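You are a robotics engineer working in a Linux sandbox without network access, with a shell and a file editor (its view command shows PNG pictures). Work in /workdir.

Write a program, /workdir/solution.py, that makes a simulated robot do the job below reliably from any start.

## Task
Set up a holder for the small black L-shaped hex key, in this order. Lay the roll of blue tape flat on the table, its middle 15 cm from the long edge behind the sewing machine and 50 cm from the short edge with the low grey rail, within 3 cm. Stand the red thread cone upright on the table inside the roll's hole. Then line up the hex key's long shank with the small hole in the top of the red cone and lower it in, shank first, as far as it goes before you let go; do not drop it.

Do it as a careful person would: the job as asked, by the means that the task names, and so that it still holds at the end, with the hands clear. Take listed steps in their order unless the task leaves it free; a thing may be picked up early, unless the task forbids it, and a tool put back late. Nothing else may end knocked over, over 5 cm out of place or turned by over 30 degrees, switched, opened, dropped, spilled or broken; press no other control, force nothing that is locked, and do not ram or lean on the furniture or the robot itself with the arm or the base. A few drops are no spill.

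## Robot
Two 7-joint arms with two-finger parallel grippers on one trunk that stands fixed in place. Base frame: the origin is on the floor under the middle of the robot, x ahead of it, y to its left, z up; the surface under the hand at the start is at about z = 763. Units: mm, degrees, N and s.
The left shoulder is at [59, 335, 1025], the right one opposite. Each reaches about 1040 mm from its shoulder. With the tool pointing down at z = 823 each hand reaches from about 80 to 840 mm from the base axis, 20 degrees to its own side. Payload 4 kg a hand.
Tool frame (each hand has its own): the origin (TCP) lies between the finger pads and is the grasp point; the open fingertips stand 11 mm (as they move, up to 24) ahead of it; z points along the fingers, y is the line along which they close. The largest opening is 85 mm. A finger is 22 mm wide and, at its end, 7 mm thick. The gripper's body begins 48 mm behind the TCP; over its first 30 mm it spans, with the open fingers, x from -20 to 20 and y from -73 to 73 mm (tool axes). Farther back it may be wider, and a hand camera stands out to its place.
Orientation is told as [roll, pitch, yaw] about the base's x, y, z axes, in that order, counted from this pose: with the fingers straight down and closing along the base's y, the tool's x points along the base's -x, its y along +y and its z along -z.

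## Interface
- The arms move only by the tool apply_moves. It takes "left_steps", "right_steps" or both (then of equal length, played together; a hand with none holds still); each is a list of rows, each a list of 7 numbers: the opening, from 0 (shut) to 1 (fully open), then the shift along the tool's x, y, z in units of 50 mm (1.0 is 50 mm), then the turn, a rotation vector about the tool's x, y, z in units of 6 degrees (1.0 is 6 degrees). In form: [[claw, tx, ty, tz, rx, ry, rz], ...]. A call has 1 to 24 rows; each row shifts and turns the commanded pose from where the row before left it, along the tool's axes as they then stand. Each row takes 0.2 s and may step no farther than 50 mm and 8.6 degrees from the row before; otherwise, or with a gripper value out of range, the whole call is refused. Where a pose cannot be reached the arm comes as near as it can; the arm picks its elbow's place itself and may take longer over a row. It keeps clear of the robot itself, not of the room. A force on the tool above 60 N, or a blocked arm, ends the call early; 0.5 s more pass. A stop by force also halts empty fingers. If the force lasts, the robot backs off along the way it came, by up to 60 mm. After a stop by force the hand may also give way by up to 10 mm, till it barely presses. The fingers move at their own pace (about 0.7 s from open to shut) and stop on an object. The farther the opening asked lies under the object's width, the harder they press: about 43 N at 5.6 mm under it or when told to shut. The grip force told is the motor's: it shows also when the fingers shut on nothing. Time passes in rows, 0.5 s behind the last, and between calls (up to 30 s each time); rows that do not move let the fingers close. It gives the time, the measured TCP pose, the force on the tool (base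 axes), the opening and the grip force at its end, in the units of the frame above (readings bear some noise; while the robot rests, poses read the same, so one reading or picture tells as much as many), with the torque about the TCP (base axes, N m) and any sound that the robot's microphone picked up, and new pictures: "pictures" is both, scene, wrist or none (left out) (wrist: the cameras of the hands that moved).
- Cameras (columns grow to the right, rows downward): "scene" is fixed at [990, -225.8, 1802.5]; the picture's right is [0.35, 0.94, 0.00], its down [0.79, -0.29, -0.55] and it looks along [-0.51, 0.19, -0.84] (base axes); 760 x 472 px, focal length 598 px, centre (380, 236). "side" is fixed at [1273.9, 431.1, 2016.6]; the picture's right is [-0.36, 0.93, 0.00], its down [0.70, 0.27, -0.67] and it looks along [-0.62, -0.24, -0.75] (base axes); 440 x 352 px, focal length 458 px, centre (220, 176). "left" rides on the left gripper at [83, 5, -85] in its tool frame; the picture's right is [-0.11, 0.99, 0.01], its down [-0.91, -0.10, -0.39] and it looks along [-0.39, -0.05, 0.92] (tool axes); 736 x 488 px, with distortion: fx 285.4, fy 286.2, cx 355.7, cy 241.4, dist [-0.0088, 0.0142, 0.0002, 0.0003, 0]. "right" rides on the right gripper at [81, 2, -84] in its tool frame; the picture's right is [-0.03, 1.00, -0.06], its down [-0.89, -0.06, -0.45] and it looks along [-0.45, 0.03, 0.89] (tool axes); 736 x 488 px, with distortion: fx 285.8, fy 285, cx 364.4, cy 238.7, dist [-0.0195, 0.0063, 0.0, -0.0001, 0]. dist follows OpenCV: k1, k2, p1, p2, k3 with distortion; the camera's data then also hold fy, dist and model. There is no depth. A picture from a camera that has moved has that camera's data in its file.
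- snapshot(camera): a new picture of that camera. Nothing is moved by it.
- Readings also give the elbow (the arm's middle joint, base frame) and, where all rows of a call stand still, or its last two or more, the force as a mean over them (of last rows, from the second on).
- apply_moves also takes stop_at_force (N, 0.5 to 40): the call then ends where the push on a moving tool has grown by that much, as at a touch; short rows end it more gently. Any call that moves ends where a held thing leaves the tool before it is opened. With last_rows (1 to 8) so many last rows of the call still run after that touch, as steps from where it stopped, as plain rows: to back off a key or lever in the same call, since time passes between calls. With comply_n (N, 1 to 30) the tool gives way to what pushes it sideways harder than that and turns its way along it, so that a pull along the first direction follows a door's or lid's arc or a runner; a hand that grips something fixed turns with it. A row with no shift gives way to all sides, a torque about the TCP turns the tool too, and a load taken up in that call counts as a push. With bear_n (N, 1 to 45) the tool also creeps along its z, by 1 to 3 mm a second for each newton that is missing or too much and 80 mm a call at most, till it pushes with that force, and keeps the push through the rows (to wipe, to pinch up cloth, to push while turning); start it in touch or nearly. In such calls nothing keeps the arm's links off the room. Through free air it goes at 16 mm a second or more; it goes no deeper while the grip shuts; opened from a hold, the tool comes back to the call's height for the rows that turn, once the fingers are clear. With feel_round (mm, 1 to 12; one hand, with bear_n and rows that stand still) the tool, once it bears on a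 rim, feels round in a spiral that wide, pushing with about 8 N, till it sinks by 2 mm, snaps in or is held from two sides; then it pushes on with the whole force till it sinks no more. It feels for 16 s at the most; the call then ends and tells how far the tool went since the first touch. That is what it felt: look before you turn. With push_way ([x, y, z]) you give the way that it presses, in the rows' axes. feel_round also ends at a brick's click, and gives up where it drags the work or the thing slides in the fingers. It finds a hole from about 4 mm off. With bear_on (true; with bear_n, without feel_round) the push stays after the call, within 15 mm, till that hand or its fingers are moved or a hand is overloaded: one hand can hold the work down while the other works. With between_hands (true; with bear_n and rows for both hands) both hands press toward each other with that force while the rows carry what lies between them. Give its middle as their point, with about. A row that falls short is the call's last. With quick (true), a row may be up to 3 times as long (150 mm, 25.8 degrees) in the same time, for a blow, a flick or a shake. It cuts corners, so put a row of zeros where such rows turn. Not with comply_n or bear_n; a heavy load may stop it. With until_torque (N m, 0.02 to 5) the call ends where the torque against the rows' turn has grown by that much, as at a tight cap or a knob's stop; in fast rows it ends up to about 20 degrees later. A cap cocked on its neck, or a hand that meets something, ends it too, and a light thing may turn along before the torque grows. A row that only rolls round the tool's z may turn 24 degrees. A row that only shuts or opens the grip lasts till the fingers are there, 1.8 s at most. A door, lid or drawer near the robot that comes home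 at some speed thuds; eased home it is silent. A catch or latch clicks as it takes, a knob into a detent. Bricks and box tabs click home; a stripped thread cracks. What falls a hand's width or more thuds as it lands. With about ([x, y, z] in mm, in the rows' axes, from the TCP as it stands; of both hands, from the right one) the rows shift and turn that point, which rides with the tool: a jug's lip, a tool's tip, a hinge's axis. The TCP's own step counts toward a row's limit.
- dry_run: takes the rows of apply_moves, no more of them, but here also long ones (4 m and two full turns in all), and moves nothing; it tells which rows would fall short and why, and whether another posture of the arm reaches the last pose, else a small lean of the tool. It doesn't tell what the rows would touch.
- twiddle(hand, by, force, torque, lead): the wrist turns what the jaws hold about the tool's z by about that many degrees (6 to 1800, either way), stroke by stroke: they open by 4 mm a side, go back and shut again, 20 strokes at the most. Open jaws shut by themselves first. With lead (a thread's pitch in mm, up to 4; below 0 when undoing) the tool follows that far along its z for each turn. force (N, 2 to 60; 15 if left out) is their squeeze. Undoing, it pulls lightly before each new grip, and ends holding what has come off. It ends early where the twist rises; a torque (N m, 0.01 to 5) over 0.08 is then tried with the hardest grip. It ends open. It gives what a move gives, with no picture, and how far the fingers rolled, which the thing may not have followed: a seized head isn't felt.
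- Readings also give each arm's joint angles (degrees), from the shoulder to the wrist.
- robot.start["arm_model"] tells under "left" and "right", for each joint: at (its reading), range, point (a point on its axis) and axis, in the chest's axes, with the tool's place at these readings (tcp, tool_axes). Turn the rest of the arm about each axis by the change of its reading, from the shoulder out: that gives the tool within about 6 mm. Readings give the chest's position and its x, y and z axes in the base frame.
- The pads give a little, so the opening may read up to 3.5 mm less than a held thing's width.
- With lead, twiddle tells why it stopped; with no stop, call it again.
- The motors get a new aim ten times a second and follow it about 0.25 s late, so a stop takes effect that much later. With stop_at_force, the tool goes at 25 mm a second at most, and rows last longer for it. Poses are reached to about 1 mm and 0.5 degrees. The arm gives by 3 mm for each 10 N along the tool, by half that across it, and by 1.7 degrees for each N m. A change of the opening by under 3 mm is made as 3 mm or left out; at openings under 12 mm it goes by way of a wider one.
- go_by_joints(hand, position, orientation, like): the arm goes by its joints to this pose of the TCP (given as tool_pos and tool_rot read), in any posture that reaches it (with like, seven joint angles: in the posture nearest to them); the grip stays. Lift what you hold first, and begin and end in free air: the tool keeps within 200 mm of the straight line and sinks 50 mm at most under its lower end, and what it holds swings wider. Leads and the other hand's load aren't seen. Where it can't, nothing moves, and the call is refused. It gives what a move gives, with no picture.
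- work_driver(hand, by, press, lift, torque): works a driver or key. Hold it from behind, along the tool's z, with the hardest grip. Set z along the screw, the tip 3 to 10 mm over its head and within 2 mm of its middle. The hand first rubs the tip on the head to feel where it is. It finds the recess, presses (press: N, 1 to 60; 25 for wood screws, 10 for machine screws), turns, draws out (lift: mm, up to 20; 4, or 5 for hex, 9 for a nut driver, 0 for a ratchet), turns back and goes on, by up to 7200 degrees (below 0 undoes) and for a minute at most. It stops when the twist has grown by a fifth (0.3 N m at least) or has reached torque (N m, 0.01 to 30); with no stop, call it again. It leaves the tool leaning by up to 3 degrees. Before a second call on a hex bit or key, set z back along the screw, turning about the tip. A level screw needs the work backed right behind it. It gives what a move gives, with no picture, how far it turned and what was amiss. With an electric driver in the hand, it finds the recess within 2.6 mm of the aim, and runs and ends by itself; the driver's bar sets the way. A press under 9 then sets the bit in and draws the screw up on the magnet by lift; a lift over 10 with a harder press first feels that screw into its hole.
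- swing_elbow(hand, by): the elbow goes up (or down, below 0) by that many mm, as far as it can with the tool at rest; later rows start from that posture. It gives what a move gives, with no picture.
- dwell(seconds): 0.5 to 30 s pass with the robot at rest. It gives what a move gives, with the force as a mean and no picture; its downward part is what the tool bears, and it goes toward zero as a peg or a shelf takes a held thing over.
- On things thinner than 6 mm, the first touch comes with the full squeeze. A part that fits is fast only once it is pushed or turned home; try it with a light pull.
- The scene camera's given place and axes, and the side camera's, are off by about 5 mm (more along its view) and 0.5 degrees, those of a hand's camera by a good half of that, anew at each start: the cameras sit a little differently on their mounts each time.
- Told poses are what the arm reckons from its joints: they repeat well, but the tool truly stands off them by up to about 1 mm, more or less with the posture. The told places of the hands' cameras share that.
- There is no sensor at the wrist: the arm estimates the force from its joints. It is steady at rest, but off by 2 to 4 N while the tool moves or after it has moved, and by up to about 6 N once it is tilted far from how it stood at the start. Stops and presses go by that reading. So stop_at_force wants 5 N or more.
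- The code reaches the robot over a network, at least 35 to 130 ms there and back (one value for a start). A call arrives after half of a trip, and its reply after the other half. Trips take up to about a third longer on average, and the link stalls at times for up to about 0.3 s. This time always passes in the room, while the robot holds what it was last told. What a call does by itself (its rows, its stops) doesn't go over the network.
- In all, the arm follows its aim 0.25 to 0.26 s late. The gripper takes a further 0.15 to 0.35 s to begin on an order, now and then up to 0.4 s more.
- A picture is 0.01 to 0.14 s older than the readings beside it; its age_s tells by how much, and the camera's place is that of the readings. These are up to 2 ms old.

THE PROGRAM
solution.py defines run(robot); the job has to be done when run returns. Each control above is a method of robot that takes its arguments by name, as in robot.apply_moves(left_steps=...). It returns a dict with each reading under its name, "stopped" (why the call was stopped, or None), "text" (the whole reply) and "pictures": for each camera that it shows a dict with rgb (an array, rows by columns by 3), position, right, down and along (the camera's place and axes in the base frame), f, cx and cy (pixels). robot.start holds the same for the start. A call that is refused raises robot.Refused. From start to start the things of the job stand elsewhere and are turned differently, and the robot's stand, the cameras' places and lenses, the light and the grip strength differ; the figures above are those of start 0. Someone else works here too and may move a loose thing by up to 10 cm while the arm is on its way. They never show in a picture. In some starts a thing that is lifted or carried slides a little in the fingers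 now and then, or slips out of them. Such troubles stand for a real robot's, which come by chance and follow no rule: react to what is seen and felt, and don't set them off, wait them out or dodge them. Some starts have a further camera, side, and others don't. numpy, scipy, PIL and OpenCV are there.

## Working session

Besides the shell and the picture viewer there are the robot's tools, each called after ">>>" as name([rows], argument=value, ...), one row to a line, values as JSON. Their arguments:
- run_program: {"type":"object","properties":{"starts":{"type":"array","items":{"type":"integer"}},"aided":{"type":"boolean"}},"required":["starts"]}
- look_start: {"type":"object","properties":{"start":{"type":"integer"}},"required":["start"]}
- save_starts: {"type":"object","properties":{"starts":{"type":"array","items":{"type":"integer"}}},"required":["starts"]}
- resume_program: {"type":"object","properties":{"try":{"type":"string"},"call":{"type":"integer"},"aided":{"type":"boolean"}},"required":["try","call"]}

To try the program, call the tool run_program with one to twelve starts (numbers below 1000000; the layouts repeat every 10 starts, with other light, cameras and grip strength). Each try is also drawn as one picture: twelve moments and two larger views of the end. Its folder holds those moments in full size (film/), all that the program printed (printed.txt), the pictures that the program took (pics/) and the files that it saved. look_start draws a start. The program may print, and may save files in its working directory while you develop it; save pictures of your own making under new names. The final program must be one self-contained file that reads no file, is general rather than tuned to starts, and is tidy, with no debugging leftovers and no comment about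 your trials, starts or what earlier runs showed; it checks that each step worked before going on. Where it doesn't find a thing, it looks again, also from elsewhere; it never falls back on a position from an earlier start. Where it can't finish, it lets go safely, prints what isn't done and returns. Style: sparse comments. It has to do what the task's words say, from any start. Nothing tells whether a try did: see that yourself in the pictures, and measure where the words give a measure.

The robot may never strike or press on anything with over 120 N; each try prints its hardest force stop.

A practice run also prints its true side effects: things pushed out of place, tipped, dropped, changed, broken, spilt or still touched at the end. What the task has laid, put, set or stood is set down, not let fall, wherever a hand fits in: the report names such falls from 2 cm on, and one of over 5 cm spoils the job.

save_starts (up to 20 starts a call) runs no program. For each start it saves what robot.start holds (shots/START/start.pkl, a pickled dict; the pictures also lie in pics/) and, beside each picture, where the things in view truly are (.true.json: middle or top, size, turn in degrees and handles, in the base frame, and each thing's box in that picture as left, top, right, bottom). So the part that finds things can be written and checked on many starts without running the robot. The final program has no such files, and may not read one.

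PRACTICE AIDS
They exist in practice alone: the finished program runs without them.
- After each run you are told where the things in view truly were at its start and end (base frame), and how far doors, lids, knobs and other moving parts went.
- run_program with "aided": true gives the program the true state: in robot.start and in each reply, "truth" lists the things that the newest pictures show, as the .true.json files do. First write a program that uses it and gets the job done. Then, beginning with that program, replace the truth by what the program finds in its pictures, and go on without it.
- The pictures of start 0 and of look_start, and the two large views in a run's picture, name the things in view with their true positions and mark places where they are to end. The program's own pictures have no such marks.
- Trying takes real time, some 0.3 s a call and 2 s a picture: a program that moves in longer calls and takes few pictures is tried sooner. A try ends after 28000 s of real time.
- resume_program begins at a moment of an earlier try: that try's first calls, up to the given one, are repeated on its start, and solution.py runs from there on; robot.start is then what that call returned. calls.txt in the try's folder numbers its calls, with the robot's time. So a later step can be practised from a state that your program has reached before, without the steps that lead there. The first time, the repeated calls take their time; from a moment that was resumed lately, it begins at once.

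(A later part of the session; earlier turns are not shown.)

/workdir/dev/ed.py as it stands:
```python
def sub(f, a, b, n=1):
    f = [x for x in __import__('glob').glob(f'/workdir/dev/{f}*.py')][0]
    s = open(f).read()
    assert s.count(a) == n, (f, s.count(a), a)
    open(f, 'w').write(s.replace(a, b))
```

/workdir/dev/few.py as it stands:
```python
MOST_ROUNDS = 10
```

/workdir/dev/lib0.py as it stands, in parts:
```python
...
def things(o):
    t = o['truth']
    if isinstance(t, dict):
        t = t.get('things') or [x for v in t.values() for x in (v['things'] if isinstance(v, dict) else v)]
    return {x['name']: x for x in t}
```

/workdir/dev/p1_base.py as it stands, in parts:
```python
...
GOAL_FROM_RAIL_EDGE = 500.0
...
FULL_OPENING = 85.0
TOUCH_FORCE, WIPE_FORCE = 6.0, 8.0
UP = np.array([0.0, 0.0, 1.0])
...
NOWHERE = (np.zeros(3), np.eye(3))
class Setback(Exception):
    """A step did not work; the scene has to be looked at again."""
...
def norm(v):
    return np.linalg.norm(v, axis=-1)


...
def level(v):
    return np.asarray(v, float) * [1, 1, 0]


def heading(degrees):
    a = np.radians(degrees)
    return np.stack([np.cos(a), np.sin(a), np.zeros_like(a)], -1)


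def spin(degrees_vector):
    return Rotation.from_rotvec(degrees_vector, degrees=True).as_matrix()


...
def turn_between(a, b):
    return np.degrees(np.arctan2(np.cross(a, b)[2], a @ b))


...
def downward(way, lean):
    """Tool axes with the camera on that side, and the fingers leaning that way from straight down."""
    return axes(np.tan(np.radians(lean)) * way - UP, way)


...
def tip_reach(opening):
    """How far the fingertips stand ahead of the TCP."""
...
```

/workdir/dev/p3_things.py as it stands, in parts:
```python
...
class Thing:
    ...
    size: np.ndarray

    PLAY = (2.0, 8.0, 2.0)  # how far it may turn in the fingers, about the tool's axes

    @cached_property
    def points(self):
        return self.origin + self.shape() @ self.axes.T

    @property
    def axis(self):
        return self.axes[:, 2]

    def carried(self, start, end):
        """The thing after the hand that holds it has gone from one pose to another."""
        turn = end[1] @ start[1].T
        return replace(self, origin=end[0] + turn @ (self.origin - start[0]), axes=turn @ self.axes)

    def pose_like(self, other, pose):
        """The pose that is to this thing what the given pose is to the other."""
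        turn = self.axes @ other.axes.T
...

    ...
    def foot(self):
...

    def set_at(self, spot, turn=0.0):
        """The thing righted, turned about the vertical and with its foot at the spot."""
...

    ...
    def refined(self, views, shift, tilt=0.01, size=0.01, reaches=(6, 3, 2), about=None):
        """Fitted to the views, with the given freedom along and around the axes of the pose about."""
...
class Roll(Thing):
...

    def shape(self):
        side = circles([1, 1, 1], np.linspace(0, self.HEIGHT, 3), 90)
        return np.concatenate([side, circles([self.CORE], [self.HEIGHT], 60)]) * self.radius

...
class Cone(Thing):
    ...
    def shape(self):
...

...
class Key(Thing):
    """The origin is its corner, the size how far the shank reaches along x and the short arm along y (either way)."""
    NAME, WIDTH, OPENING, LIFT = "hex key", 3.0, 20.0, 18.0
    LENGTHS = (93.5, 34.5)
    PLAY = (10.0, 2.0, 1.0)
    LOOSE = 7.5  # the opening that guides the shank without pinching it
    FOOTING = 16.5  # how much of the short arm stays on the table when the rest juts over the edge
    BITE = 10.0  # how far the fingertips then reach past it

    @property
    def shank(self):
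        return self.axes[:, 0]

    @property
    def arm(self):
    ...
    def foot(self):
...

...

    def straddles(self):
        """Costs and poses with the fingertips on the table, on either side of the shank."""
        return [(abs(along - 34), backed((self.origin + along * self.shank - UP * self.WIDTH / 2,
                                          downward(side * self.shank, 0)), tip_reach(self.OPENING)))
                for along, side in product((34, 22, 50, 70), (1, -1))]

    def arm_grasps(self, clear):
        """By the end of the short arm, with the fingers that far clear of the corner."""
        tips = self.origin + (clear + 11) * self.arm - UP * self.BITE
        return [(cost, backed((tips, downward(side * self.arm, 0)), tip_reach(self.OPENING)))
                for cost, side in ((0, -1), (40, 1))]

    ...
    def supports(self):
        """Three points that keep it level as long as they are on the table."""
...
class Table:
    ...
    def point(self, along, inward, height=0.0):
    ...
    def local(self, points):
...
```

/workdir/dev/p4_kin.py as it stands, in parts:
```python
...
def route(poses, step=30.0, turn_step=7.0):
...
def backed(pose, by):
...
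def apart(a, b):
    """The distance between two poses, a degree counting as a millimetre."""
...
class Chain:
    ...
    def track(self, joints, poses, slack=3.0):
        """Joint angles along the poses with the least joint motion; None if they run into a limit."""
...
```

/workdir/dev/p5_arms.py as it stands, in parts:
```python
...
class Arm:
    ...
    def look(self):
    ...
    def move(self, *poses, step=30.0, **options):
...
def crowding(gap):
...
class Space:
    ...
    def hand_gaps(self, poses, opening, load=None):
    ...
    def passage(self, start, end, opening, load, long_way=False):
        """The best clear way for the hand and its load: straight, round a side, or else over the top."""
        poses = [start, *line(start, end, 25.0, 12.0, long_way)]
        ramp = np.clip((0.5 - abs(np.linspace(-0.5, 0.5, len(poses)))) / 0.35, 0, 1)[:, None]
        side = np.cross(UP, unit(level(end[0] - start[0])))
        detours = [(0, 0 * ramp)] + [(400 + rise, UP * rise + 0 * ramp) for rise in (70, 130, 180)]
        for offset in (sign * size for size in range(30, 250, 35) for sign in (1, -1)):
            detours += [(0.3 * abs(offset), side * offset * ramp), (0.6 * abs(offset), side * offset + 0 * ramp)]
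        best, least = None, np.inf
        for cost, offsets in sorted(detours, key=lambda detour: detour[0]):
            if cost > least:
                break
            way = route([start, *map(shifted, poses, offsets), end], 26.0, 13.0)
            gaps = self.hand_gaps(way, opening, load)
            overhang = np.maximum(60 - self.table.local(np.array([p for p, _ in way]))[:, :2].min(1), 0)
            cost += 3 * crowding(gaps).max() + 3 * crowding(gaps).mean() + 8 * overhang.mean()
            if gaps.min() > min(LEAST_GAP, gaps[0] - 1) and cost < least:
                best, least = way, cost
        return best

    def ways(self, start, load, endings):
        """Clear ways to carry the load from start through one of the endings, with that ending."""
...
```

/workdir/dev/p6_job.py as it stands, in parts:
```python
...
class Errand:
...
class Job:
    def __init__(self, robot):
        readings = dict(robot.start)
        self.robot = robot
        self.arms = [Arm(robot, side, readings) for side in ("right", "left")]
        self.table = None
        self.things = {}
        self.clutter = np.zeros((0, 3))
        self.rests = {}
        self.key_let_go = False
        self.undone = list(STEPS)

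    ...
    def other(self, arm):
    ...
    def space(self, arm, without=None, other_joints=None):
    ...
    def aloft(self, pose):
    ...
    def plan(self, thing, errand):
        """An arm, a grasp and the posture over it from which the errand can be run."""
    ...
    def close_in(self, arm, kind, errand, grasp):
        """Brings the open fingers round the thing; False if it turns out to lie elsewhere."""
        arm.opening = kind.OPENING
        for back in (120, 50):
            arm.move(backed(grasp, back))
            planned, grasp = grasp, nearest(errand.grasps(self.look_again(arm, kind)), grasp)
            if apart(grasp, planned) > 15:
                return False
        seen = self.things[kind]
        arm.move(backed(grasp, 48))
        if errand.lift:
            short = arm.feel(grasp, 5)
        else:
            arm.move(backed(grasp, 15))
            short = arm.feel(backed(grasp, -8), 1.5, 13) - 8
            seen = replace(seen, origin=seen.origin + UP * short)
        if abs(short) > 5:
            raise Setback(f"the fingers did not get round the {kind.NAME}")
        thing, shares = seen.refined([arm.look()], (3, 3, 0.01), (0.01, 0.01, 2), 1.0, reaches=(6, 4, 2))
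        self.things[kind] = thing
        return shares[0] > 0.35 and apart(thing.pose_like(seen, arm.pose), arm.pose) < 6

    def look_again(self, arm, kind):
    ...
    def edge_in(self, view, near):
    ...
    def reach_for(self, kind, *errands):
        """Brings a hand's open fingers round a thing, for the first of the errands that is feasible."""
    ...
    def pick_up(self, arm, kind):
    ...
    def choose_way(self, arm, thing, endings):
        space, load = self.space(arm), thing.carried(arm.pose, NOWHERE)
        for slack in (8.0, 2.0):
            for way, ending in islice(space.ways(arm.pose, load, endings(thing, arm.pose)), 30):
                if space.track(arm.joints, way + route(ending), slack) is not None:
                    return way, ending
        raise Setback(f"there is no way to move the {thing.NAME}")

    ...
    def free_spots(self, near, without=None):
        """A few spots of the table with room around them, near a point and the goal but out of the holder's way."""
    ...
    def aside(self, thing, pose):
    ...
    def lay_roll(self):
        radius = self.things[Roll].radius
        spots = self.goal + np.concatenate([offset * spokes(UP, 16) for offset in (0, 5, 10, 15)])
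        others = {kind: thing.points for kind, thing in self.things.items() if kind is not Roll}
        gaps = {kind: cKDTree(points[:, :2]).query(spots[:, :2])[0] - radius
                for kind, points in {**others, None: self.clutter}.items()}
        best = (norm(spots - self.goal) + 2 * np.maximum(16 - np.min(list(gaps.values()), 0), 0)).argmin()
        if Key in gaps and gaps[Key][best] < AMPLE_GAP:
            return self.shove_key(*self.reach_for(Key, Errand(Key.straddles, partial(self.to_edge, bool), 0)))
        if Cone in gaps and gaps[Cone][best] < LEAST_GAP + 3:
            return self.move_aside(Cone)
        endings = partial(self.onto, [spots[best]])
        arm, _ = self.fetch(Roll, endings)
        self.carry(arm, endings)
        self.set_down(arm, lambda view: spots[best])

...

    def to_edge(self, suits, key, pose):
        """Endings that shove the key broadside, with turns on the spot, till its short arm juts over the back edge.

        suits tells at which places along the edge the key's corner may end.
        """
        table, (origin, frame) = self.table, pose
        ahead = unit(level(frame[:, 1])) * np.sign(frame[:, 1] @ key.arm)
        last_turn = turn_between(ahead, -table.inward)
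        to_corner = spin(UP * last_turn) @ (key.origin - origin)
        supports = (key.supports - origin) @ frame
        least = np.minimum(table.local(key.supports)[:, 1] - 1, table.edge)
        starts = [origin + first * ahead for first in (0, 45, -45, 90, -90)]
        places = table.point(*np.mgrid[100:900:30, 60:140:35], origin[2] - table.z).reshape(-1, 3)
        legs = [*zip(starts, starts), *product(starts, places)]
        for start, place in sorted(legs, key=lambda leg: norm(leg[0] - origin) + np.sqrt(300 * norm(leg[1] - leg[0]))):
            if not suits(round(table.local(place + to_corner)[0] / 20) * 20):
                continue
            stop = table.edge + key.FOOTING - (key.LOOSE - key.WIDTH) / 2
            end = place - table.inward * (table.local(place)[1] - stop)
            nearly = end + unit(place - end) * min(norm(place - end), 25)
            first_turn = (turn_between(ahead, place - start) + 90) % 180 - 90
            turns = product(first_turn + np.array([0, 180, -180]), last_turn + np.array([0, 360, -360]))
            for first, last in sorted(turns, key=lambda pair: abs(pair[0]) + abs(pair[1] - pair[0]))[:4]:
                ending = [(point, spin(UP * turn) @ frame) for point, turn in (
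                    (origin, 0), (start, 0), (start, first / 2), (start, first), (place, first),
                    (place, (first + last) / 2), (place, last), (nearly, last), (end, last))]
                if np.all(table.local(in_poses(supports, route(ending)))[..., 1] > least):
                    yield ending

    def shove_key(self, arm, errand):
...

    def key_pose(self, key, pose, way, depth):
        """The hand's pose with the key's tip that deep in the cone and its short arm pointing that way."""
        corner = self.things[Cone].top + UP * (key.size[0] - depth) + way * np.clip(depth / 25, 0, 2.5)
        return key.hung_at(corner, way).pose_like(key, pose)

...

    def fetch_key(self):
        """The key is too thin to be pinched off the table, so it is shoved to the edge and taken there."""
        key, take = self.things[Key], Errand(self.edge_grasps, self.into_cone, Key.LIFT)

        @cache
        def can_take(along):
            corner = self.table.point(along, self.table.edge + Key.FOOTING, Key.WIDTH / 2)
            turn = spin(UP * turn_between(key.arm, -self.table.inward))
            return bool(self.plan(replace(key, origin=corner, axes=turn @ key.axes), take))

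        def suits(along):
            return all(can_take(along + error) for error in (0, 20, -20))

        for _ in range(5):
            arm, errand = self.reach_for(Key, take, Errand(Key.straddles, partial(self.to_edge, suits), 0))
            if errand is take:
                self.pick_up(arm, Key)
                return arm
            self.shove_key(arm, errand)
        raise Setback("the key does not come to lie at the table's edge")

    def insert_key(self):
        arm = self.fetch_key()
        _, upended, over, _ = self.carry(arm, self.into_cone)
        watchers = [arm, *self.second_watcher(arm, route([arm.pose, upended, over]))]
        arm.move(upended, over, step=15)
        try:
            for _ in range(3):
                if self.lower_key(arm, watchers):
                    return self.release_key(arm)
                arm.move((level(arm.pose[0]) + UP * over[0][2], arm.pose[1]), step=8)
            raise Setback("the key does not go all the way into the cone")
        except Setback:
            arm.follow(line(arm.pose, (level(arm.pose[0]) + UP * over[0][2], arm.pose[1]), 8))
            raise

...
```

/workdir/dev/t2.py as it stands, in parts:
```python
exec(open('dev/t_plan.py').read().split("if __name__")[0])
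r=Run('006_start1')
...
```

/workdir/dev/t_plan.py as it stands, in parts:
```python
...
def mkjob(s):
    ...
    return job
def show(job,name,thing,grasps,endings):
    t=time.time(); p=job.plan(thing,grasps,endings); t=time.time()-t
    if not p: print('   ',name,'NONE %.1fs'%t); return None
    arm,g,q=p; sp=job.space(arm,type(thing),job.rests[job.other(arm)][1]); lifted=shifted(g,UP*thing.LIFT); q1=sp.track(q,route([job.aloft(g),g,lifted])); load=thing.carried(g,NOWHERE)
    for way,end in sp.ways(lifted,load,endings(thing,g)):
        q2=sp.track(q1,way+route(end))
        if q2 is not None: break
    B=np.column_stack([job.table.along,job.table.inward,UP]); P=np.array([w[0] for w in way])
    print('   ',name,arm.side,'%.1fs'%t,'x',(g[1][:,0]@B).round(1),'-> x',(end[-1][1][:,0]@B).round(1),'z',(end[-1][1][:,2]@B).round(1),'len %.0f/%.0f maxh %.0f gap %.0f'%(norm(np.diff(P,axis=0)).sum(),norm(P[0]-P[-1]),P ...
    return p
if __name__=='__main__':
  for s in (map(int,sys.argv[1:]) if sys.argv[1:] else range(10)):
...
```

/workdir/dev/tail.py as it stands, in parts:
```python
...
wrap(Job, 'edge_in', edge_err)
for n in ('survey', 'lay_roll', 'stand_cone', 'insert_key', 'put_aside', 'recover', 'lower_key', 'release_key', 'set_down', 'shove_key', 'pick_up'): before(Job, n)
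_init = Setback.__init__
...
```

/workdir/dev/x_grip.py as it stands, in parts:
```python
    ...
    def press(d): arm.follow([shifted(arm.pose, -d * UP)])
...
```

View /workdir/dev/m1.png

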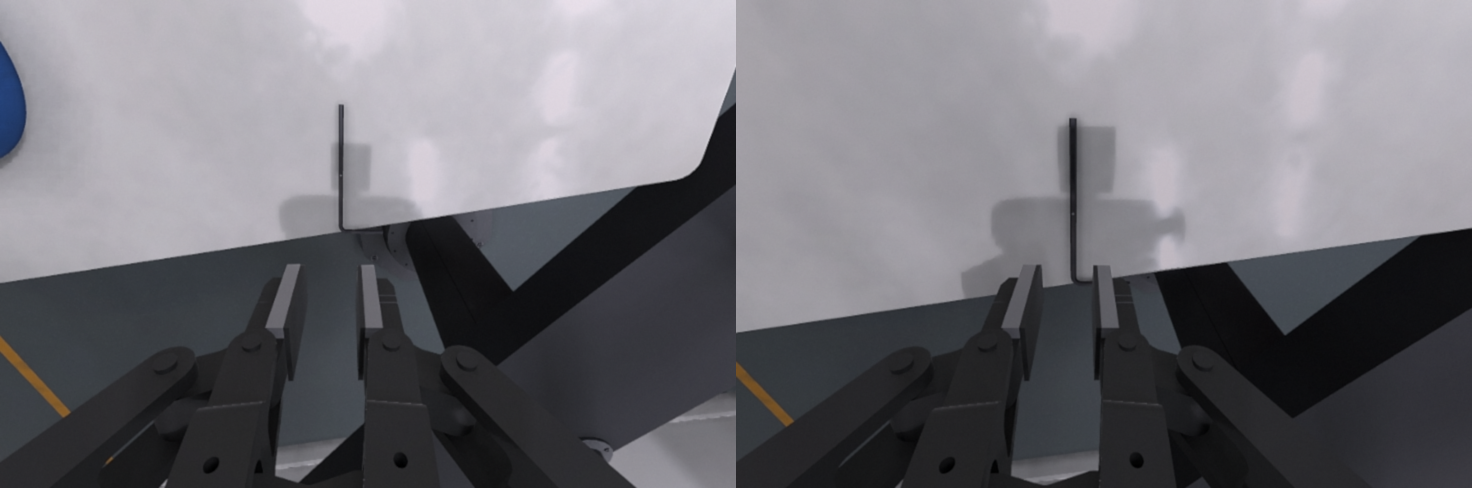

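```bash
cd /workdir && cat > /tmp/e.py <<'E'
exec(open('dev/ed.py').read())
s=open('dev/p3_things.py').read()
a=s.index('    def straddles('); b=s.index('    def arm_grasps(')
s=s[:a]+'''    def press(self, point, turn):
        """The pose with the shut fingertips on a point of it, and the camera turned that far from shank to short arm."""
        return backed((point + UP, downward(heading(turn) @ [self.shank, self.arm, UP], 0)), tip_reach(0))

    def corner_presses(self):
        return [(0.3 * abs(turn + 45), self.press(self.origin + 4 * (self.shank + self.arm), turn))
                for turn in (-10, -25, -45, -70, -90, -110)]

    def shank_presses(self):
        return [(abs(along - 35) + 0.2 * abs(turn), self.press(self.origin + along * self.shank, turn))
                for along, turn in product((35, 55, 78), range(-135, 181, 45))]

'''+s[b:]
a=s.index('    @property\n    def supports('); b=s.index('    def shape(self):\n        shank, arm')
s=s[:a]+s[b:]
open('dev/p3_things.py','w').write(s)
sub('p3','''    LOOSE = 7.5  # the opening that guides the shank without pinching it
''','')
sub('p5','''        detours = [(0, 0 * ramp)] + [(400 + rise, UP * rise + 0 * ramp) for rise in (70, 130, 180)]
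''','''        sliding = load.carried(NOWHERE, end).foot[2] < self.table.z + 5
        detours = [(0, 0 * ramp)] + [(400 + rise, UP * rise + 0 * ramp) for rise in (70, 130, 180) if not sliding]
''')
sub('p5','''            cost += 3 * crowding(gaps).max()''','''            if sliding and overhang.max() > overhang[[0, -1]].max() + 1:
                continue
            cost += 3 * crowding(gaps).max()''')
s=open('dev/p6_job.py').read()
a=s.index('    def to_edge('); b=s.index('    def key_pose(')
s=s[:a]+'''    def at_edge(self, key, along, short=0.0):
        """The key with its short arm jutting over the back edge, or that far short of it."""
        corner = self.table.point(along, self.table.edge + key.FOOTING + short, key.origin[2] - self.table.z)
        return replace(key, origin=corner, axes=spin(UP * turn_between(key.arm, -self.table.inward)) @ key.axes)

    def to_edge(self, can_take, key, pose):
        here = self.table.local(key.origin)[0]
        for along in sorted(range(120, 900, 20), key=lambda along: abs(along - here)):
            if all(can_take(along + error) for error in (0, 20, -20)):
                yield [self.at_edge(key, along, short).pose_like(key, pose) for short in (30, 0)]

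    def slid_aside(self, key, pose):
        return ([down, down] for _, down in self.aside(key, pose))

    def slide_key(self, arm, errand):
        """Slides the key along under the fingertips; the last stretch to the edge goes by a fresh look."""
        key, start = self.things[Key], arm.pose
        way, _ = self.choose_way(arm, key, errand.endings)
        arm.move(start, start, *way, step=14, bear_n=SLIDE_FORCE)
        if errand.endings != self.slid_aside:
            view = arm.look()
            key, shares = key.carried(start, arm.pose).refined([view], (3, 3, 0.01), (0.01, 0.01, 4), reaches=(8, 5, 2))
            if shares[0] > 0.35:
                self.edge_in(view, key.origin)
                end = self.at_edge(key, self.table.local(key.origin)[0]).pose_like(key, arm.pose)
                arm.move(end, step=5, bear_n=SLIDE_FORCE)
        arm.move(backed(arm.pose, 8), backed(arm.pose, 110))
        self.look_again(arm, Key)

'''+s[b:]
a=s.index('    def fetch_key('); b=s.index('    def insert_key(')
s=s[:a]+'''    def fetch_key(self):
        """The key is too thin to be pinched off the table, so it is slid to the edge and taken there."""
        take = Errand(self.edge_grasps, self.into_cone, Key.LIFT)
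        for _ in range(6):
            can_take = cache(lambda along, key=self.things[Key]: self.plan(self.at_edge(key, along), take))
            arm, errand = self.reach_for(Key, take, Errand(self.corner_presses, partial(self.to_edge, can_take), 0),
                                         Errand(Key.shank_presses, self.slid_aside, 0))
            if errand is take:
                self.pick_up(arm, Key)
                return arm
            self.slide_key(arm, errand)
        raise Setback("the key does not come to lie at the table's edge")

'''+s[b:]
open('dev/p6_job.py','w').write(s)
sub('p6','''    def at_edge(''','''    def corner_presses(self, key):
        return key.corner_presses() if self.table.local(key.origin)[1] > self.table.edge + 12 else []

    def at_edge(''')
sub('p6','self.shove_key(*self.reach_for(Key, Errand(Key.straddles, partial(self.to_edge, bool), 0)))','self.slide_key(*self.reach_for(Key, Errand(Key.shank_presses, self.slid_aside, 0)))')
sub('p6','space, load = self.space(arm), thing.carried','space, load = self.space(arm, type(thing)), thing.carried')
sub('p6','''        arm.opening = kind.OPENING
        for back''','''        arm.opening = kind.OPENING if errand.lift else 0.0
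        for back''')
sub('p1','WIPE_FORCE = 6.0, 8.0','SLIDE_FORCE = 6.0, 9.0')
sub('tail',"'shove_key'","'slide_key'")
E
python /tmp/e.py; dev/build.sh dev/few.py; cat > dev/t_key.py <<'E'
src=open('dev/t_plan.py').read(); exec(src[:src.index('def show')])
def prep(s):
    job=mkjob(s); th=job.things
    th[Roll]=th[Roll].set_at(job.goal); th[Cone]=th[Cone].set_at(job.goal); return job
def story(job):
    tb=job.table; take=Errand(job.edge_grasps,job.into_cone,Key.LIFT); out=[]; t=time.time()
    for _ in range(4):
        key=job.things[Key]; out.append('(%.0f,%.0f,%.0f)'%(*tb.local(key.origin)[:2],turn_between(key.arm,-tb.inward)))
        ct=job.__dict__.setdefault('ct',{}); sg=np.sign(key.size[1])
        can=ct.setdefault(sg,cache(lambda along,key=key: job.plan(job.at_edge(key,along),take)))
        for name,e in (('take',take),('edge',Errand(job.corner_presses,partial(job.to_edge,can),0)),('aside',Errand(Key.shank_presses,job.slid_aside,0))):
            p=job.plan(key,e)
            if p: break
        else: out.append('NONE'); break
        arm,g,q=p; out.append(name+':'+arm.side[0])
        if e is take: break
        sp=job.space(arm,Key,job.rests[job.other(arm)][1]); q1=sp.track(q,route([job.aloft(g),g])); load=key.carried(g,NOWHERE)
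        for way,end in sp.ways(g,load,e.endings(key,g)):
            if sp.track(q1,way+route(end)) is not None: break
        P=np.array([w[0] for w in way]); out.append('len%.0f gap%.0f'%(norm(np.diff(P,axis=0)).sum(),sp.hand_gaps(way,3,load).min()))
        job.things[Key]=load.carried(NOWHERE,end[-1])
    return ' '.join(out)+' %.0fs'%(time.time()-t)
if __name__=='__main__':
  N=int(sys.argv[1])
  for s in map(int,sys.argv[2:]):
    job=prep(s); tb=job.table; k0=job.things[Key]; rng=np.random.default_rng(s)
    for n in range(N):
        k=replace(k0,size=k0.size*[1,(-1)**n])
        while n>1:
            k=k.set_at(tb.point(rng.uniform(100,680),rng.uniform(25,380)),rng.uniform(-180,180))
            if norm(level(k.points-job.goal)).min()>62 and tb.local(k.origin)[1]>0 and cKDTree(job.clutter).query(k.points)[0].min()>5: break
        job.things[Key]=k
        print(s,story(job),flush=True)
E
(python dev/t_key.py 6 0 1 2 3 4 > /tmp/a.txt 2>&1 &) ; python dev/t_key.py 6 5 6 7 8 9; sleep 15; cat /tmp/a.txt
```

```text
1666 solution.py
5 (188,17,-86) edge:r len242 gap261 (320,16,-0) take:r 2s
5 (188,17,94) edge:r len242 gap50 (320,16,-0) take:r 2s
5 (566,277,-92) edge:r len559 gap12 (520,17,-0) take:r 10s
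5 (291,20,136) edge:r len82 gap67 (320,16,-0) take:r 0s
5 (345,75,76) edge:r len75 gap328 (340,16,0) take:r 0s
5 (714,262,-170) edge:l len223 gap162 (700,17,0) take:r 4s
6 (315,210,-147) edge:r len233 gap25 (460,16,0) take:r 17s
6 (315,210,33) edge:r len611 gap10 (580,17,0) take:r 17s
6 (406,112,-100) edge:r len114 gap20 (460,16,0) take:r 0s
6 (283,384,-15) NONE 0s
6 (204,57,22) NONE 0s
6 (523,30,21) edge:r len270 gap15 (520,17,-0) take:r 1s
7 (285,86,-112) edge:r len117 gap270 (340,17,-0) take:r 2s
7 (285,86,68) edge:r len70 gap47 (340,17,-0) take:r 2s
7 (433,362,149) edge:r len393 gap23 (440,16,-0) take:r 1s
7 (217,164,-66) edge:r len174 gap63 (340,17,0) take:r 0s
7 (345,110,-139) edge:r len73 gap26 (340,17,-0) take:r 0s
7 (234,151,66) edge:r len152 gap50 (340,17,-0) take:r 0s
8 (280,120,149) edge:r len136 gap52 (400,16,0) take:r 6s
8 (280,120,-31) edge:r len696 gap17 (580,17,-0) take:r 11s
8 (547,300,-107) edge:r len512 gap11 (520,17,-0) take:r 6s
8 (366,125,110) edge:r len530 gap8 (560,16,-0) take:r 2s
8 (358,82,-124) edge:r len59 gap11 (400,16,0) take:r 0s
8 (235,114,-144) edge:r len264 gap12 (480,17,0) take:r 0s
9 (208,49,-63) edge:r len239 gap32 (400,16,0) take:r 8s
9 (208,49,117) edge:r len779 gap11 (600,17,0) take:r 14s
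9 (599,92,-100) edge:r len149 gap17 (600,17,0) take:l 1s
9 (521,298,-33) edge:r len425 gap26 (520,16,0) take:r 1s
9 (589,384,107) edge:l len412 gap17 (620,17,-0) take:l 1s
9 (351,232,-86) edge:r len330 gap12 (500,17,0) take:r 1s
0 (417,249,-152) edge:r len259 gap37 (420,17,0) take:r 0s
0 (417,249,28) edge:r len462 gap7 (480,17,0) take:r 6s
0 (421,267,-151) edge:r len274 gap36 (420,17,0) take:r 0s
0 (674,331,-153) edge:l len290 gap33 (680,17,0) take:r 3s
0 (577,65,125) edge:l len78 gap14 (620,17,-0) take:r 7s
0 (168,324,13) NONE 0s
1 (274,-3,-79) aside:r len161 gap246 (317,76,-79) edge:r len37 gap290 (320,16,0) take:r 1s
1 (274,-3,101) aside:r len161 gap246 (317,76,101) edge:r len38 gap55 (320,16,0) take:r 1s
1 (420,389,49) aside:r len33 gap77 (413,356,49) aside:r len0 gap94 (413,356,49) aside:r len0 gap94 (413,356,49) aside:r len0 gap94 0s
1 (672,108,129) NONE 0s
1 (318,283,-40) edge:r len240 gap46 (320,16,0) take:r 0s
1 (388,48,136) edge:l len57 gap17 (380,16,0) take:l 2s
2 (335,87,-167) edge:r len76 gap19 (400,17,0) take:r 9s
2 (335,87,13) edge:r len632 gap13 (580,17,-0) take:r 13s
2 (258,165,80) edge:r len179 gap52 (400,17,0) take:r 0s
2 (141,271,-69) edge:r len347 gap20 (400,17,-0) take:r 0s
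2 (211,10,-86) aside:r len69 gap204 (232,75,-86) aside:r len0 gap247 (232,75,-86) aside:r len0 gap247 (232,75,-86) aside:r len0 gap247 24s
2 (385,255,167) edge:l len284 gap12 (480,17,-0) take:r 1s
3 (247,119,121) edge:r len76 gap318 (240,16,-0) take:r 1s
3 (247,119,-59) edge:r len71 gap294 (240,16,0) take:r 1s
3 (184,117,13) edge:r len97 gap286 (180,17,0) take:r 1s
3 (409,78,-35) edge:r len136 gap19 (400,17,-0) take:r 1s
3 (406,103,37) edge:r len55 gap35 (400,17,-0) take:r 0s
3 (151,196,-65) edge:r len149 gap219 (160,16,0) take:r 1s
4 (357,249,-40) aside:r len61 gap23 (357,188,-40) edge:r len191 gap22 (460,16,0) take:l 26s
4 (357,249,140) edge:r len615 gap7 (580,17,-0) take:r 25s
4 (617,225,149) edge:r len196 gap14 (620,17,-0) take:r 3s
```

```bash
cd /workdir && cat > /tmp/e.py <<'E'
exec(open('dev/ed.py').read())
s=open('dev/p3_things.py').read()
a=s.index('    def press('); b=s.index('    def arm_grasps(')
s=s[:a]+'''    def press(self, point, turn, lean=0):
        """The pose with the shut fingertips on a point of it, and the camera turned that far from shank to short arm."""
        frame = downward(heading(turn) @ [self.shank, self.arm, UP], lean)
        return backed((point + UP + 11 * np.sign(lean) * frame[:, 0], frame), tip_reach(0))

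    def corner_presses(self):
        return [(0.3 * abs(turn + 45), self.press(self.origin + 4 * (self.shank + self.arm), turn))
                for turn in (-10, -25, -45, -70, -90, -110)]

    def shank_presses(self):
        return [(along + 0.2 * abs(turn) + 4 * abs(lean), self.press(self.origin + along * self.shank, turn, lean))
                for along, turn, lean in product((35, 55, 78), range(-135, 181, 45), (0, -20, 20))
                if not (lean and abs(turn) == 90)]

'''+s[b:]
open('dev/p3_things.py','w').write(s)
s=open('dev/p6_job.py').read()
a=s.index('    def to_edge('); b=s.index('    def slide_key(')
s=s[:a]+'''    def can_take(self, key, along):
        case = (key.size[1] > 0, along)
        if case not in self.takeable:
            self.takeable[case] = bool(self.plan(self.at_edge(key, along), self.take_key))
        return self.takeable[case]

    def edge_places(self, key):
        """Places along the back edge, the nearest first, from which the key could be taken into the cone."""
        here = self.table.local(key.origin)[0]
        return (along for along in sorted(range(120, 900, 20), key=lambda along: abs(along - here))
                if all(self.can_take(key, along + error) for error in (0, 20, -20)))

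    def to_edge(self, key, pose):
        for along in islice(self.edge_places(key), 4):
            yield [self.at_edge(key, along, short).pose_like(key, pose) for short in (30, 0)]

    def into_open(self, near, key, pose):
        """Endings that leave the key on a free spot, turned as far as may be the way it is to lie at the edge."""
        turn = turn_between(key.arm, -self.table.inward)
        for spot, share in product(self.free_spots(near, Key), (1, 0.6, 0.3, 0)):
            end = key.set_at(spot, share * turn).pose_like(key, pose)
            if apart(end, pose) > 20:
                yield [end, end]

    def free_key(self, near):
        return Errand(lambda key: self.corner_presses(key) + key.shank_presses(), partial(self.into_open, near), 0)

'''+s[b:]
a=s.index('    def fetch_key('); b=s.index('    def insert_key(')
s=s[:a]+'''    def fetch_key(self):
        """The key is too thin to be pinched off the table, so it is slid to the edge and taken there."""
        self.takeable.clear()
        for _ in range(6):
            along = next(self.edge_places(self.things[Key]), GOAL_FROM_RAIL_EDGE)
            arm, errand = self.reach_for(Key, self.take_key, self.key_to_edge, self.free_key(self.table.point(along, 0)))
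            if errand is self.take_key:
                self.pick_up(arm, Key)
                return arm
            self.slide_key(arm, errand)
        raise Setback("the key does not come to lie at the table's edge")

'''+s[b:]
open('dev/p6_job.py','w').write(s)
sub('p6','if errand.endings != self.slid_aside:','if errand is self.key_to_edge:')
sub('p6','self.reach_for(Key, Errand(Key.shank_presses, self.slid_aside, 0))','self.reach_for(Key, self.free_key(self.things[Key].foot))')
sub('p6','''        self.key_let_go = False
''','''        self.take_key = Errand(self.edge_grasps, self.into_cone, Key.LIFT)
        self.key_to_edge = Errand(self.corner_presses, self.to_edge, 0)
        self.takeable = {}
        self.key_let_go = False
''')
sub('p5','for size in range(30, 250, 35)','for size in range(30, 170 if sliding else 250, 35)')
sub('t_key','''        ct=job.__dict__.setdefault('ct',{}); sg=np.sign(key.size[1])
        can=ct.setdefault(sg,cache(lambda along,key=key: job.plan(job.at_edge(key,along),take)))
''','')
sub('t_key',"(('take',take),('edge',Errand(job.corner_presses,partial(job.to_edge,can),0)),('aside',Errand(Key.shank_presses,job.slid_aside,0)))","(('take',take),('edge',job.key_to_edge),('aside',job.free_key(tb.point(next(job.edge_places(key),500),0))))")
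sub('t_key',"take=Errand(job.edge_grasps,job.into_cone,Key.LIFT)","take=job.take_key")
sub('t_key',"out.append(name+':'+arm.side[0])","out.append(name+':'+arm.side[0]+'/'*(g[1][2,2]>-0.99).item())")
E
python /tmp/e.py; dev/build.sh dev/few.py; pkill -f t_key; (python dev/t_key.py 6 0 1 2 3 4 > /tmp/a.txt 2>&1 & python dev/t_key.py 6 5 6 7 8 9; wait); cat /tmp/a.txt
```

```text
1688 solution.py
5 (188,17,-86) edge:r len242 gap261 (320,16,-0) take:r 2s
5 (188,17,94) edge:r len242 gap50 (320,16,-0) take:r 2s
5 (566,277,-92) edge:l len414 gap17 (580,17,-0) take:r 8s
5 (291,20,136) edge:r len82 gap67 (320,16,-0) take:r 0s
5 (345,75,76) edge:r len75 gap328 (340,16,0) take:r 0s
5 (714,262,-170) edge:l len223 gap162 (700,17,0) take:r 3s
6 (315,210,-147) edge:r len233 gap25 (460,16,0) take:r 16s
6 (315,210,33) edge:r len266 gap20 (460,16,0) take:r 11s
6 (406,112,-100) edge:r len114 gap20 (460,16,0) take:r 0s
6 (283,384,-15) aside:r/ len264 gap14 (275,110,0) edge:r len196 gap18 (460,16,0) take:r 1s
6 (204,57,22) aside:r/ len216 gap223 (365,110,-0) edge:r len114 gap18 (460,16,-0) take:r 0s
6 (523,30,21) edge:r len270 gap15 (520,17,-0) take:r 2s
7 (285,86,-112) edge:r len117 gap270 (340,17,-0) take:r 2s
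7 (285,86,68) edge:r len70 gap47 (340,17,-0) take:r 2s
7 (433,362,149) edge:r len393 gap23 (440,16,-0) take:r 1s
7 (217,164,-66) edge:r len174 gap63 (340,17,0) take:r 0s
7 (345,110,-139) edge:r len73 gap26 (340,17,-0) take:r 0s
7 (234,151,66) edge:r len152 gap50 (340,17,-0) take:r 0s
8 (280,120,149) edge:r len136 gap52 (400,16,0) take:r 7s
8 (280,120,-31) edge:r len142 gap17 (400,16,0) take:r 4s
8 (547,300,-107) edge:r len512 gap11 (520,17,-0) take:r 6s
8 (366,125,110) edge:r len170 gap18 (400,16,-0) take:r 0s
8 (358,82,-124) edge:r len59 gap11 (400,16,0) take:r 0s
8 (235,114,-144) edge:r len189 gap10 (400,16,0) take:r 0s
9 (208,49,-63) edge:r len239 gap32 (400,16,0) take:r 7s
9 (208,49,117) edge:r len206 gap11 (400,16,0) take:r 9s
9 (599,92,-100) edge:r len149 gap17 (600,17,0) take:l 1s
9 (521,298,-33) edge:r len425 gap26 (520,16,0) take:r 2s
9 (589,384,107) edge:l len412 gap17 (620,17,-0) take:l 1s
9 (351,232,-86) edge:r len244 gap17 (400,16,0) take:r 0s
0 (417,249,-152) edge:r len259 gap37 (420,17,0) take:r 0s
0 (417,249,28) edge:r len361 gap8 (420,17,0) take:r 5s
0 (421,267,-151) edge:r len274 gap36 (420,17,0) take:r 0s
0 (674,331,-153) edge:l len290 gap33 (680,17,0) take:r 3s
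0 (577,65,125) edge:l len23 gap17 (580,16,-0) take:r 7s
0 (168,324,13) aside:r/ len251 gap9 (275,110,-0) edge:r len140 gap17 (400,17,-0) take:r 3s
1 (274,-3,-79) aside:r len112 gap296 (345,110,0) edge:r len92 gap277 (340,16,0) take:l 1s
1 (274,-3,101) aside:r len113 gap292 (275,110,0) edge:r len92 gap59 (280,16,-0) take:r 1s
1 (420,389,49) aside:r len255 gap58 (345,110,-0) edge:r len92 gap277 (340,16,-0) take:l 1s
1 (672,108,129) aside:l/ len50 gap52 (668,83,51) aside:l/ len2 gap224 (655,110,0) aside:l/ len100 gap139 (755,110,0) aside:l/ len100 gap139 6s
1 (318,283,-40) edge:r len240 gap46 (320,16,0) take:r 0s
1 (388,48,136) edge:l len57 gap17 (380,16,0) take:l 2s
2 (335,87,-167) edge:r len76 gap19 (400,17,0) take:r 9s
2 (335,87,13) edge:r len76 gap13 (400,17,-0) take:r 6s
2 (258,165,80) edge:r len179 gap52 (400,17,0) take:r 0s
2 (141,271,-69) edge:r len347 gap20 (400,17,-0) take:r 0s
2 (211,10,-86) aside:r len65 gap270 (345,110,-0) edge:r len84 gap52 (400,17,-0) take:r 0s
2 (385,255,167) edge:l len232 gap17 (420,17,-0) take:r 1s
3 (247,119,121) edge:r len76 gap318 (240,16,-0) take:r 1s
3 (247,119,-59) edge:r len71 gap294 (240,16,0) take:r 1s
3 (184,117,13) edge:r len97 gap286 (180,17,0) take:r 1s
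3 (409,78,-35) edge:r len136 gap19 (400,17,-0) take:r 1s
3 (406,103,37) edge:r len55 gap35 (400,17,-0) take:r 0s
3 (151,196,-65) edge:r len149 gap219 (160,16,0) take:r 1s
4 (357,249,-40) aside:r len143 gap27 (365,110,0) edge:r len114 gap18 (460,16,0) take:l 16s
4 (357,249,140) aside:r len159 gap34 (295,110,-0) aside:r len100 gap38 (295,210,0) edge:r len316 gap9 (520,16,0) take:r 21s
4 (617,225,149) edge:r len196 gap14 (620,17,-0) take:r 7s
4 (182,243,-176) aside:r len186 gap41 (295,110,0) aside:r len100 gap38 (295,210,0) edge:r len316 gap9 (520,16,0) take:r 5s
4 (383,317,20) aside:r len182 gap15 (365,110,-0) edge:r len114 gap18 (460,16,-0) take:l 2s
4 (202,276,-88) edge:r len458 gap6 (560,16,0) take:r 1s
```

>>> run_program(starts=[11,4,16,25], aided=true)

```text
start 11: the program ran to its end; ended at 1174 s after 775 calls; force stops 0; side effects: none; picture: runs/020_start11/film.png
truly, at the start (base frame, mm): masking tape middle [706.0, -33.0, 765.0], turned -5.0 degrees; table's back leaf top [739.0, 37.0, 752.0], turned 45.0 degrees; red thread cone middle [803.0, 217.0, 811.0], turned 128.0 degrees; hex key middle [413.0, -147.0, 753.0], turned 124.0 degrees
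truly, at the end (base frame, mm): masking tape middle [670.0, -43.0, 765.0], turned -3.0 degrees; table's back leaf top [739.0, 37.0, 752.0], turned 45.0 degrees; red thread cone middle [670.0, -43.0, 811.0], turned 128.0 degrees; hex key middle [475.0, -97.0, 753.0], turned -161.0 degrees; blue thread cone middle [957.0, 207.0, 811.0], turned 86.0 degrees; brown patch middle [746.0, -358.0, 856.0], its own corners [[749.0, -446.0, 856.0], [832.0, -338.0, 856.0], [743.0, -269.0, 856.0], [660.0, -377.0, 856.0]], 100% lying open; brown patch middle [746.0, -359.0, 854.0], its own corners [[750.0, -445.0, 853.0], [834.0, -347.0, 854.0], [751.0, -271.0, 854.0], [659.0, -370.0, 854.0]], 100% lying open; brown patch middle [747.0, -360.0, 855.0], its own corners [[739.0, -448.0, 855.0], [834.0, -360.0, 855.0], [756.0, -272.0, 855.0], [660.0, -368.0, 855.0]], 100% lying open; tied bundle of patches middle [744.0, -357.0, 837.0], turned 46.0 degrees; brown patch middle [597.0, -480.0, 768.0], its own corners [[553.0, -556.0, 768.0], [680.0, -509.0, 768.0], [641.0, -403.0, 768.0], [513.0, -451.0, 768.0]], 100% lying open; brown patch middle [597.0, -482.0, 767.0], its own corners [[557.0, -560.0, 767.0], [681.0, -507.0, 767.0], [629.0, -401.0, 767.0], [512.0, -457.0, 767.0]], 100% lying open; tied bundle of patches middle [748.0, -357.0, 805.0], turned 48.0 degrees; tied bundle of patches middle [599.0, -483.0, 759.0], turned 17.0 degrees
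truly, parts that move: foot lifter lever turns from 0 (shut) to 80 (open) degrees: 80 at the start, 80 to 80 on the way, 80 at the end
Setback: the key does not come to lie at the table's edge
Setback: the key does not come to lie at the table's edge
Setback: the key does not come to lie at the table's edge
Setback: the key does not come to lie at the table's edge
Setback: the key does not come to lie at the table's edge
Setback: the key does not come to lie at the table's edge
Setback: the key does not come to lie at the table's edge
Setback: the key does not come to lie at the table's edge
Not done: lowering the key into the cone

start 4: the program ran to its end; ended at 223 s after 118 calls; force stops 0; side effects: none; picture: runs/020_start4/film.png
truly, at the start (base frame, mm): masking tape middle [293.0, -53.0, 770.0], turned -156.0 degrees; table's back leaf top [357.0, 28.0, 758.0], turned 87.0 degrees; red thread cone middle [294.0, 283.0, 817.0], turned -136.0 degrees; hex key middle [468.0, -277.0, 760.0], turned 127.0 degrees; brown patch middle [629.0, -258.0, 863.0], its own corners [[690.0, -321.0, 863.0], [679.0, -186.0, 863.0], [567.0, -195.0, 863.0], [578.0, -331.0, 863.0]], 100% lying open; brown patch middle [630.0, -259.0, 860.0], its own corners [[691.0, -321.0, 860.0], [686.0, -191.0, 860.0], [574.0, -191.0, 860.0], [573.0, -327.0, 860.0]], 100% lying open; brown patch middle [631.0, -259.0, 861.0], its own corners [[684.0, -330.0, 861.0], [696.0, -201.0, 861.0], [578.0, -189.0, 861.0], [572.0, -324.0, 861.0]], 100% lying open; tied bundle of patches middle [627.0, -259.0, 844.0], turned 89.0 degrees; blue thread cone middle [407.0, 281.0, 817.0], turned 90.0 degrees; tied bundle of patches middle [630.0, -257.0, 812.0], turned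 90.0 degrees; foot pressure knob middle [815.0, -36.0, 1030.0], turned to 0.0 degrees (shut -180.0, open 180.0); foot lifter lever middle [758.0, -23.0, 873.0], turned to 80.0 degrees (shut 0.0, open 80.0); tied bundle of patches middle [628.0, -256.0, 777.0], turned 90.0 degrees; brown thread cone middle [588.0, 448.0, 844.0], turned 87.0 degrees
truly, at the end (base frame, mm): masking tape middle [361.0, -81.0, 770.0], turned -156.0 degrees; table's back leaf top [357.0, 28.0, 758.0], turned 87.0 degrees; red thread cone middle [360.0, -81.0, 817.0], turned -136.0 degrees; hex key middle [380.0, -87.0, 833.0], turned 158.0 degrees; blue thread cone middle [407.0, 281.0, 817.0], turned 90.0 degrees; brown patch middle [629.0, -258.0, 863.0], its own corners [[690.0, -321.0, 863.0], [679.0, -186.0, 863.0], [567.0, -195.0, 863.0], [578.0, -331.0, 863.0]], 100% lying open; brown patch middle [630.0, -259.0, 860.0], its own corners [[691.0, -321.0, 860.0], [686.0, -191.0, 860.0], [574.0, -191.0, 860.0], [573.0, -327.0, 860.0]], 100% lying open; brown patch middle [631.0, -259.0, 861.0], its own corners [[684.0, -330.0, 861.0], [696.0, -201.0, 861.0], [578.0, -189.0, 861.0], [572.0, -324.0, 861.0]], 100% lying open; tied bundle of patches middle [627.0, -259.0, 844.0], turned 89.0 degrees; brown thread cone middle [588.0, 448.0, 844.0], turned 87.0 degrees; tied bundle of patches middle [630.0, -257.0, 812.0], turned 90.0 degrees; brown patch middle [601.0, -449.0, 775.0], its own corners [[620.0, -535.0, 775.0], [682.0, -414.0, 775.0], [582.0, -363.0, 775.0], [520.0, -484.0, 775.0]], 100% lying open; brown patch middle [603.0, -451.0, 773.0], its own corners [[626.0, -536.0, 773.0], [682.0, -412.0, 773.0], [572.0, -369.0, 773.0], [523.0, -489.0, 773.0]], 100% lying open
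truly, parts that move: foot pressure knob turns from -180 (shut) to 180 (open) degrees: 0 at the start, 0 to 0 on the way, 0 at the end; foot lifter lever turns from 0 (shut) to 80 (open) degrees: 80 at the start, 80 to 80 on the way, 80 at the end
The holder is set up, with the key in it.

start 16: the program ran to its end; ended at 481 s after 206 calls; force stops 0; side effects: none; picture: runs/020_start16/film.png
truly, at the start (base frame, mm): masking tape middle [338.0, 21.0, 766.0], turned -111.0 degrees; table's back leaf top [360.0, 65.0, 755.0], turned 88.0 degrees; red thread cone middle [452.0, 156.0, 814.0], turned -100.0 degrees; hex key middle [461.0, -204.0, 756.0], turned -125.0 degrees; blue thread cone middle [394.0, 324.0, 814.0], turned 128.0 degrees; brown patch middle [636.0, -217.0, 856.0], its own corners [[699.0, -279.0, 856.0], [685.0, -144.0, 856.0], [573.0, -155.0, 856.0], [587.0, -290.0, 856.0]], 100% lying open; brown patch middle [638.0, -218.0, 854.0], its own corners [[699.0, -278.0, 854.0], [693.0, -149.0, 854.0], [581.0, -151.0, 854.0], [582.0, -286.0, 854.0]], 100% lying open; brown patch middle [639.0, -218.0, 855.0], its own corners [[693.0, -288.0, 855.0], [702.0, -158.0, 855.0], [585.0, -148.0, 855.0], [581.0, -283.0, 855.0]], 100% lying open; tied bundle of patches middle [634.0, -218.0, 836.0], turned 89.0 degrees; tied bundle of patches middle [637.0, -215.0, 804.0], turned 91.0 degrees; tied bundle of patches middle [636.0, -214.0, 772.0], turned 91.0 degrees; gold bobbin middle [838.0, 207.0, 1019.0], turned 88.0 degrees; winder latch middle [837.0, 231.0, 1016.0], turned to 0.0 degrees (shut 0.0, open 22.0); brown thread cone middle [584.0, 489.0, 841.0], turned 88.0 degrees; foot pressure knob middle [819.0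, 9.0, 1026.0], turned to 0.0 degrees (shut -180.0, open 180.0); foot lifter lever middle [761.0, 21.0, 870.0], turned to 80.0 degrees (shut 0.0, open 80.0)
truly, at the end (base frame, mm): masking tape middle [364.0, -48.0, 766.0], turned -112.0 degrees; table's back leaf top [360.0, 65.0, 755.0], turned 88.0 degrees; red thread cone middle [363.0, -48.0, 814.0], turned -102.0 degrees; hex key middle [442.0, -186.0, 756.0], turned -98.0 degrees; blue thread cone middle [394.0, 324.0, 814.0], turned 128.0 degrees; brown patch middle [636.0, -217.0, 856.0], its own corners [[699.0, -279.0, 856.0], [685.0, -144.0, 856.0], [573.0, -155.0, 856.0], [587.0, -290.0, 856.0]], 100% lying open; brown patch middle [638.0, -218.0, 854.0], its own corners [[699.0, -278.0, 854.0], [693.0, -149.0, 854.0], [581.0, -151.0, 854.0], [582.0, -286.0, 854.0]], 100% lying open; brown patch middle [639.0, -218.0, 855.0], its own corners [[693.0, -288.0, 855.0], [702.0, -158.0, 855.0], [585.0, -148.0, 855.0], [581.0, -283.0, 855.0]], 100% lying open; brown thread cone middle [584.0, 489.0, 841.0], turned 88.0 degrees; tied bundle of patches middle [634.0, -218.0, 836.0], turned 89.0 degrees; brown patch middle [612.0, -408.0, 772.0], its own corners [[633.0, -494.0, 772.0], [693.0, -372.0, 772.0], [591.0, -322.0, 772.0], [532.0, -444.0, 772.0]], 100% lying open; brown patch middle [614.0, -409.0, 770.0], its own corners [[639.0, -494.0, 770.0], [692.0, -370.0, 770.0], [582.0, -329.0, 770.0], [535.0, -450.0, 770.0]], 100% lying open; tied bundle of patches middle [637.0, -215.0, 804.0], turned 91.0 degrees; tied bundle of patches middle [616.0, -409.0, 762.0], turned 61.0 degrees
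truly, parts that move: winder latch turns from 0 (shut) to 22 (open) degrees: 0 at the start, 0 to 0 on the way, 0 at the end; foot pressure knob turns from -180 (shut) to 180 (open) degrees: 0 at the start, 0 to 0 on the way, 0 at the end; foot lifter lever turns from 0 (shut) to 80 (open) degrees: 80 at the start, 80 to 80 on the way, 80 at the end; presser foot slides from 0 (shut) to 12 (open) mm: 12 at the start, 12 to 12 on the way, 12 at the end; bobbin slide plate slides from 0 (shut) to 50 (open) mm: 0 at the start, 0 to 0 on the way, 0 at the end
Setback: the hex key is no longer where it was
Setback: the hex key is no longer where it was
Setback: the hex key is no longer where it was
Setback: there is no way to move the hex key
Setback: there is no way to move the hex key
Setback: the hex key is no longer where it was
Setback: the hex key is no longer where it was
Setback: the hex key is no longer where it was
Not done: lowering the key into the cone

start 25: the program ran to its end; ended at 207 s after 130 calls; force stops 0; side effects: none; picture: runs/020_start25/film.png
truly, at the start (base frame, mm): masking tape middle [418.0, 43.0, 773.0], turned 156.0 degrees; table's back leaf top [435.0, 123.0, 761.0], turned 89.0 degrees; red thread cone middle [565.0, 276.0, 820.0], turned -168.0 degrees; hex key middle [350.0, -317.0, 762.0], turned 175.0 degrees; blue thread cone middle [476.0, 382.0, 820.0], turned 107.0 degrees; brown patch middle [715.0, -155.0, 863.0], its own corners [[779.0, -215.0, 863.0], [763.0, -81.0, 863.0], [652.0, -94.0, 863.0], [667.0, -228.0, 863.0]], 100% lying open
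truly, at the end (base frame, mm): masking tape middle [440.0, 15.0, 773.0], turned 155.0 degrees; table's back leaf top [435.0, 123.0, 761.0], turned 89.0 degrees; red thread cone middle [438.0, 15.0, 820.0], turned -167.0 degrees; hex key middle [415.0, 16.0, 835.0], turned 0.0 degrees; blue thread cone middle [476.0, 382.0, 820.0], turned 107.0 degrees; brown patch middle [715.0, -155.0, 863.0], its own corners [[779.0, -215.0, 863.0], [763.0, -81.0, 863.0], [652.0, -94.0, 863.0], [667.0, -228.0, 863.0]], 100% lying open; brown patch middle [717.0, -155.0, 860.0], its own corners [[779.0, -215.0, 860.0], [771.0, -86.0, 860.0], [659.0, -89.0, 860.0], [662.0, -224.0, 860.0]], 100% lying open; brown patch middle [718.0, -155.0, 862.0], its own corners [[774.0, -224.0, 862.0], [781.0, -95.0, 862.0], [663.0, -86.0, 862.0], [661.0, -222.0, 862.0]], 100% lying open; brown thread cone middle [653.0, 550.0, 847.0], turned 89.0 degrees; tied bundle of patches middle [713.0, -155.0, 843.0], turned 90.0 degrees; brown patch middle [696.0, -346.0, 779.0], its own corners [[717.0, -431.0, 779.0], [776.0, -309.0, 779.0], [674.0, -260.0, 779.0], [615.0, -383.0, 779.0]], 100% lying open; brown patch middle [696.0, -347.0, 778.0], its own corners [[722.0, -431.0, 778.0], [774.0, -306.0, 778.0], [663.0, -267.0, 778.0], [618.0, -388.0, 778.0]], 100% lying open; tied bundle of patches middle [716.0, -153.0, 811.0], turned 92.0 degrees
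truly, parts that move: foot lifter lever turns from 0 (shut) to 80 (open) degrees: 80 at the start, 80 to 80 on the way, 80 at the end; winder latch turns from 0 (shut) to 22 (open) degrees: 0 at the start, 0 to 0 on the way, 0 at the end; foot pressure knob turns from -180 (shut) to 180 (open) degrees: 0 at the start, 0 to 0 on the way, 0 at the end
The holder is set up, with the key in it.
```

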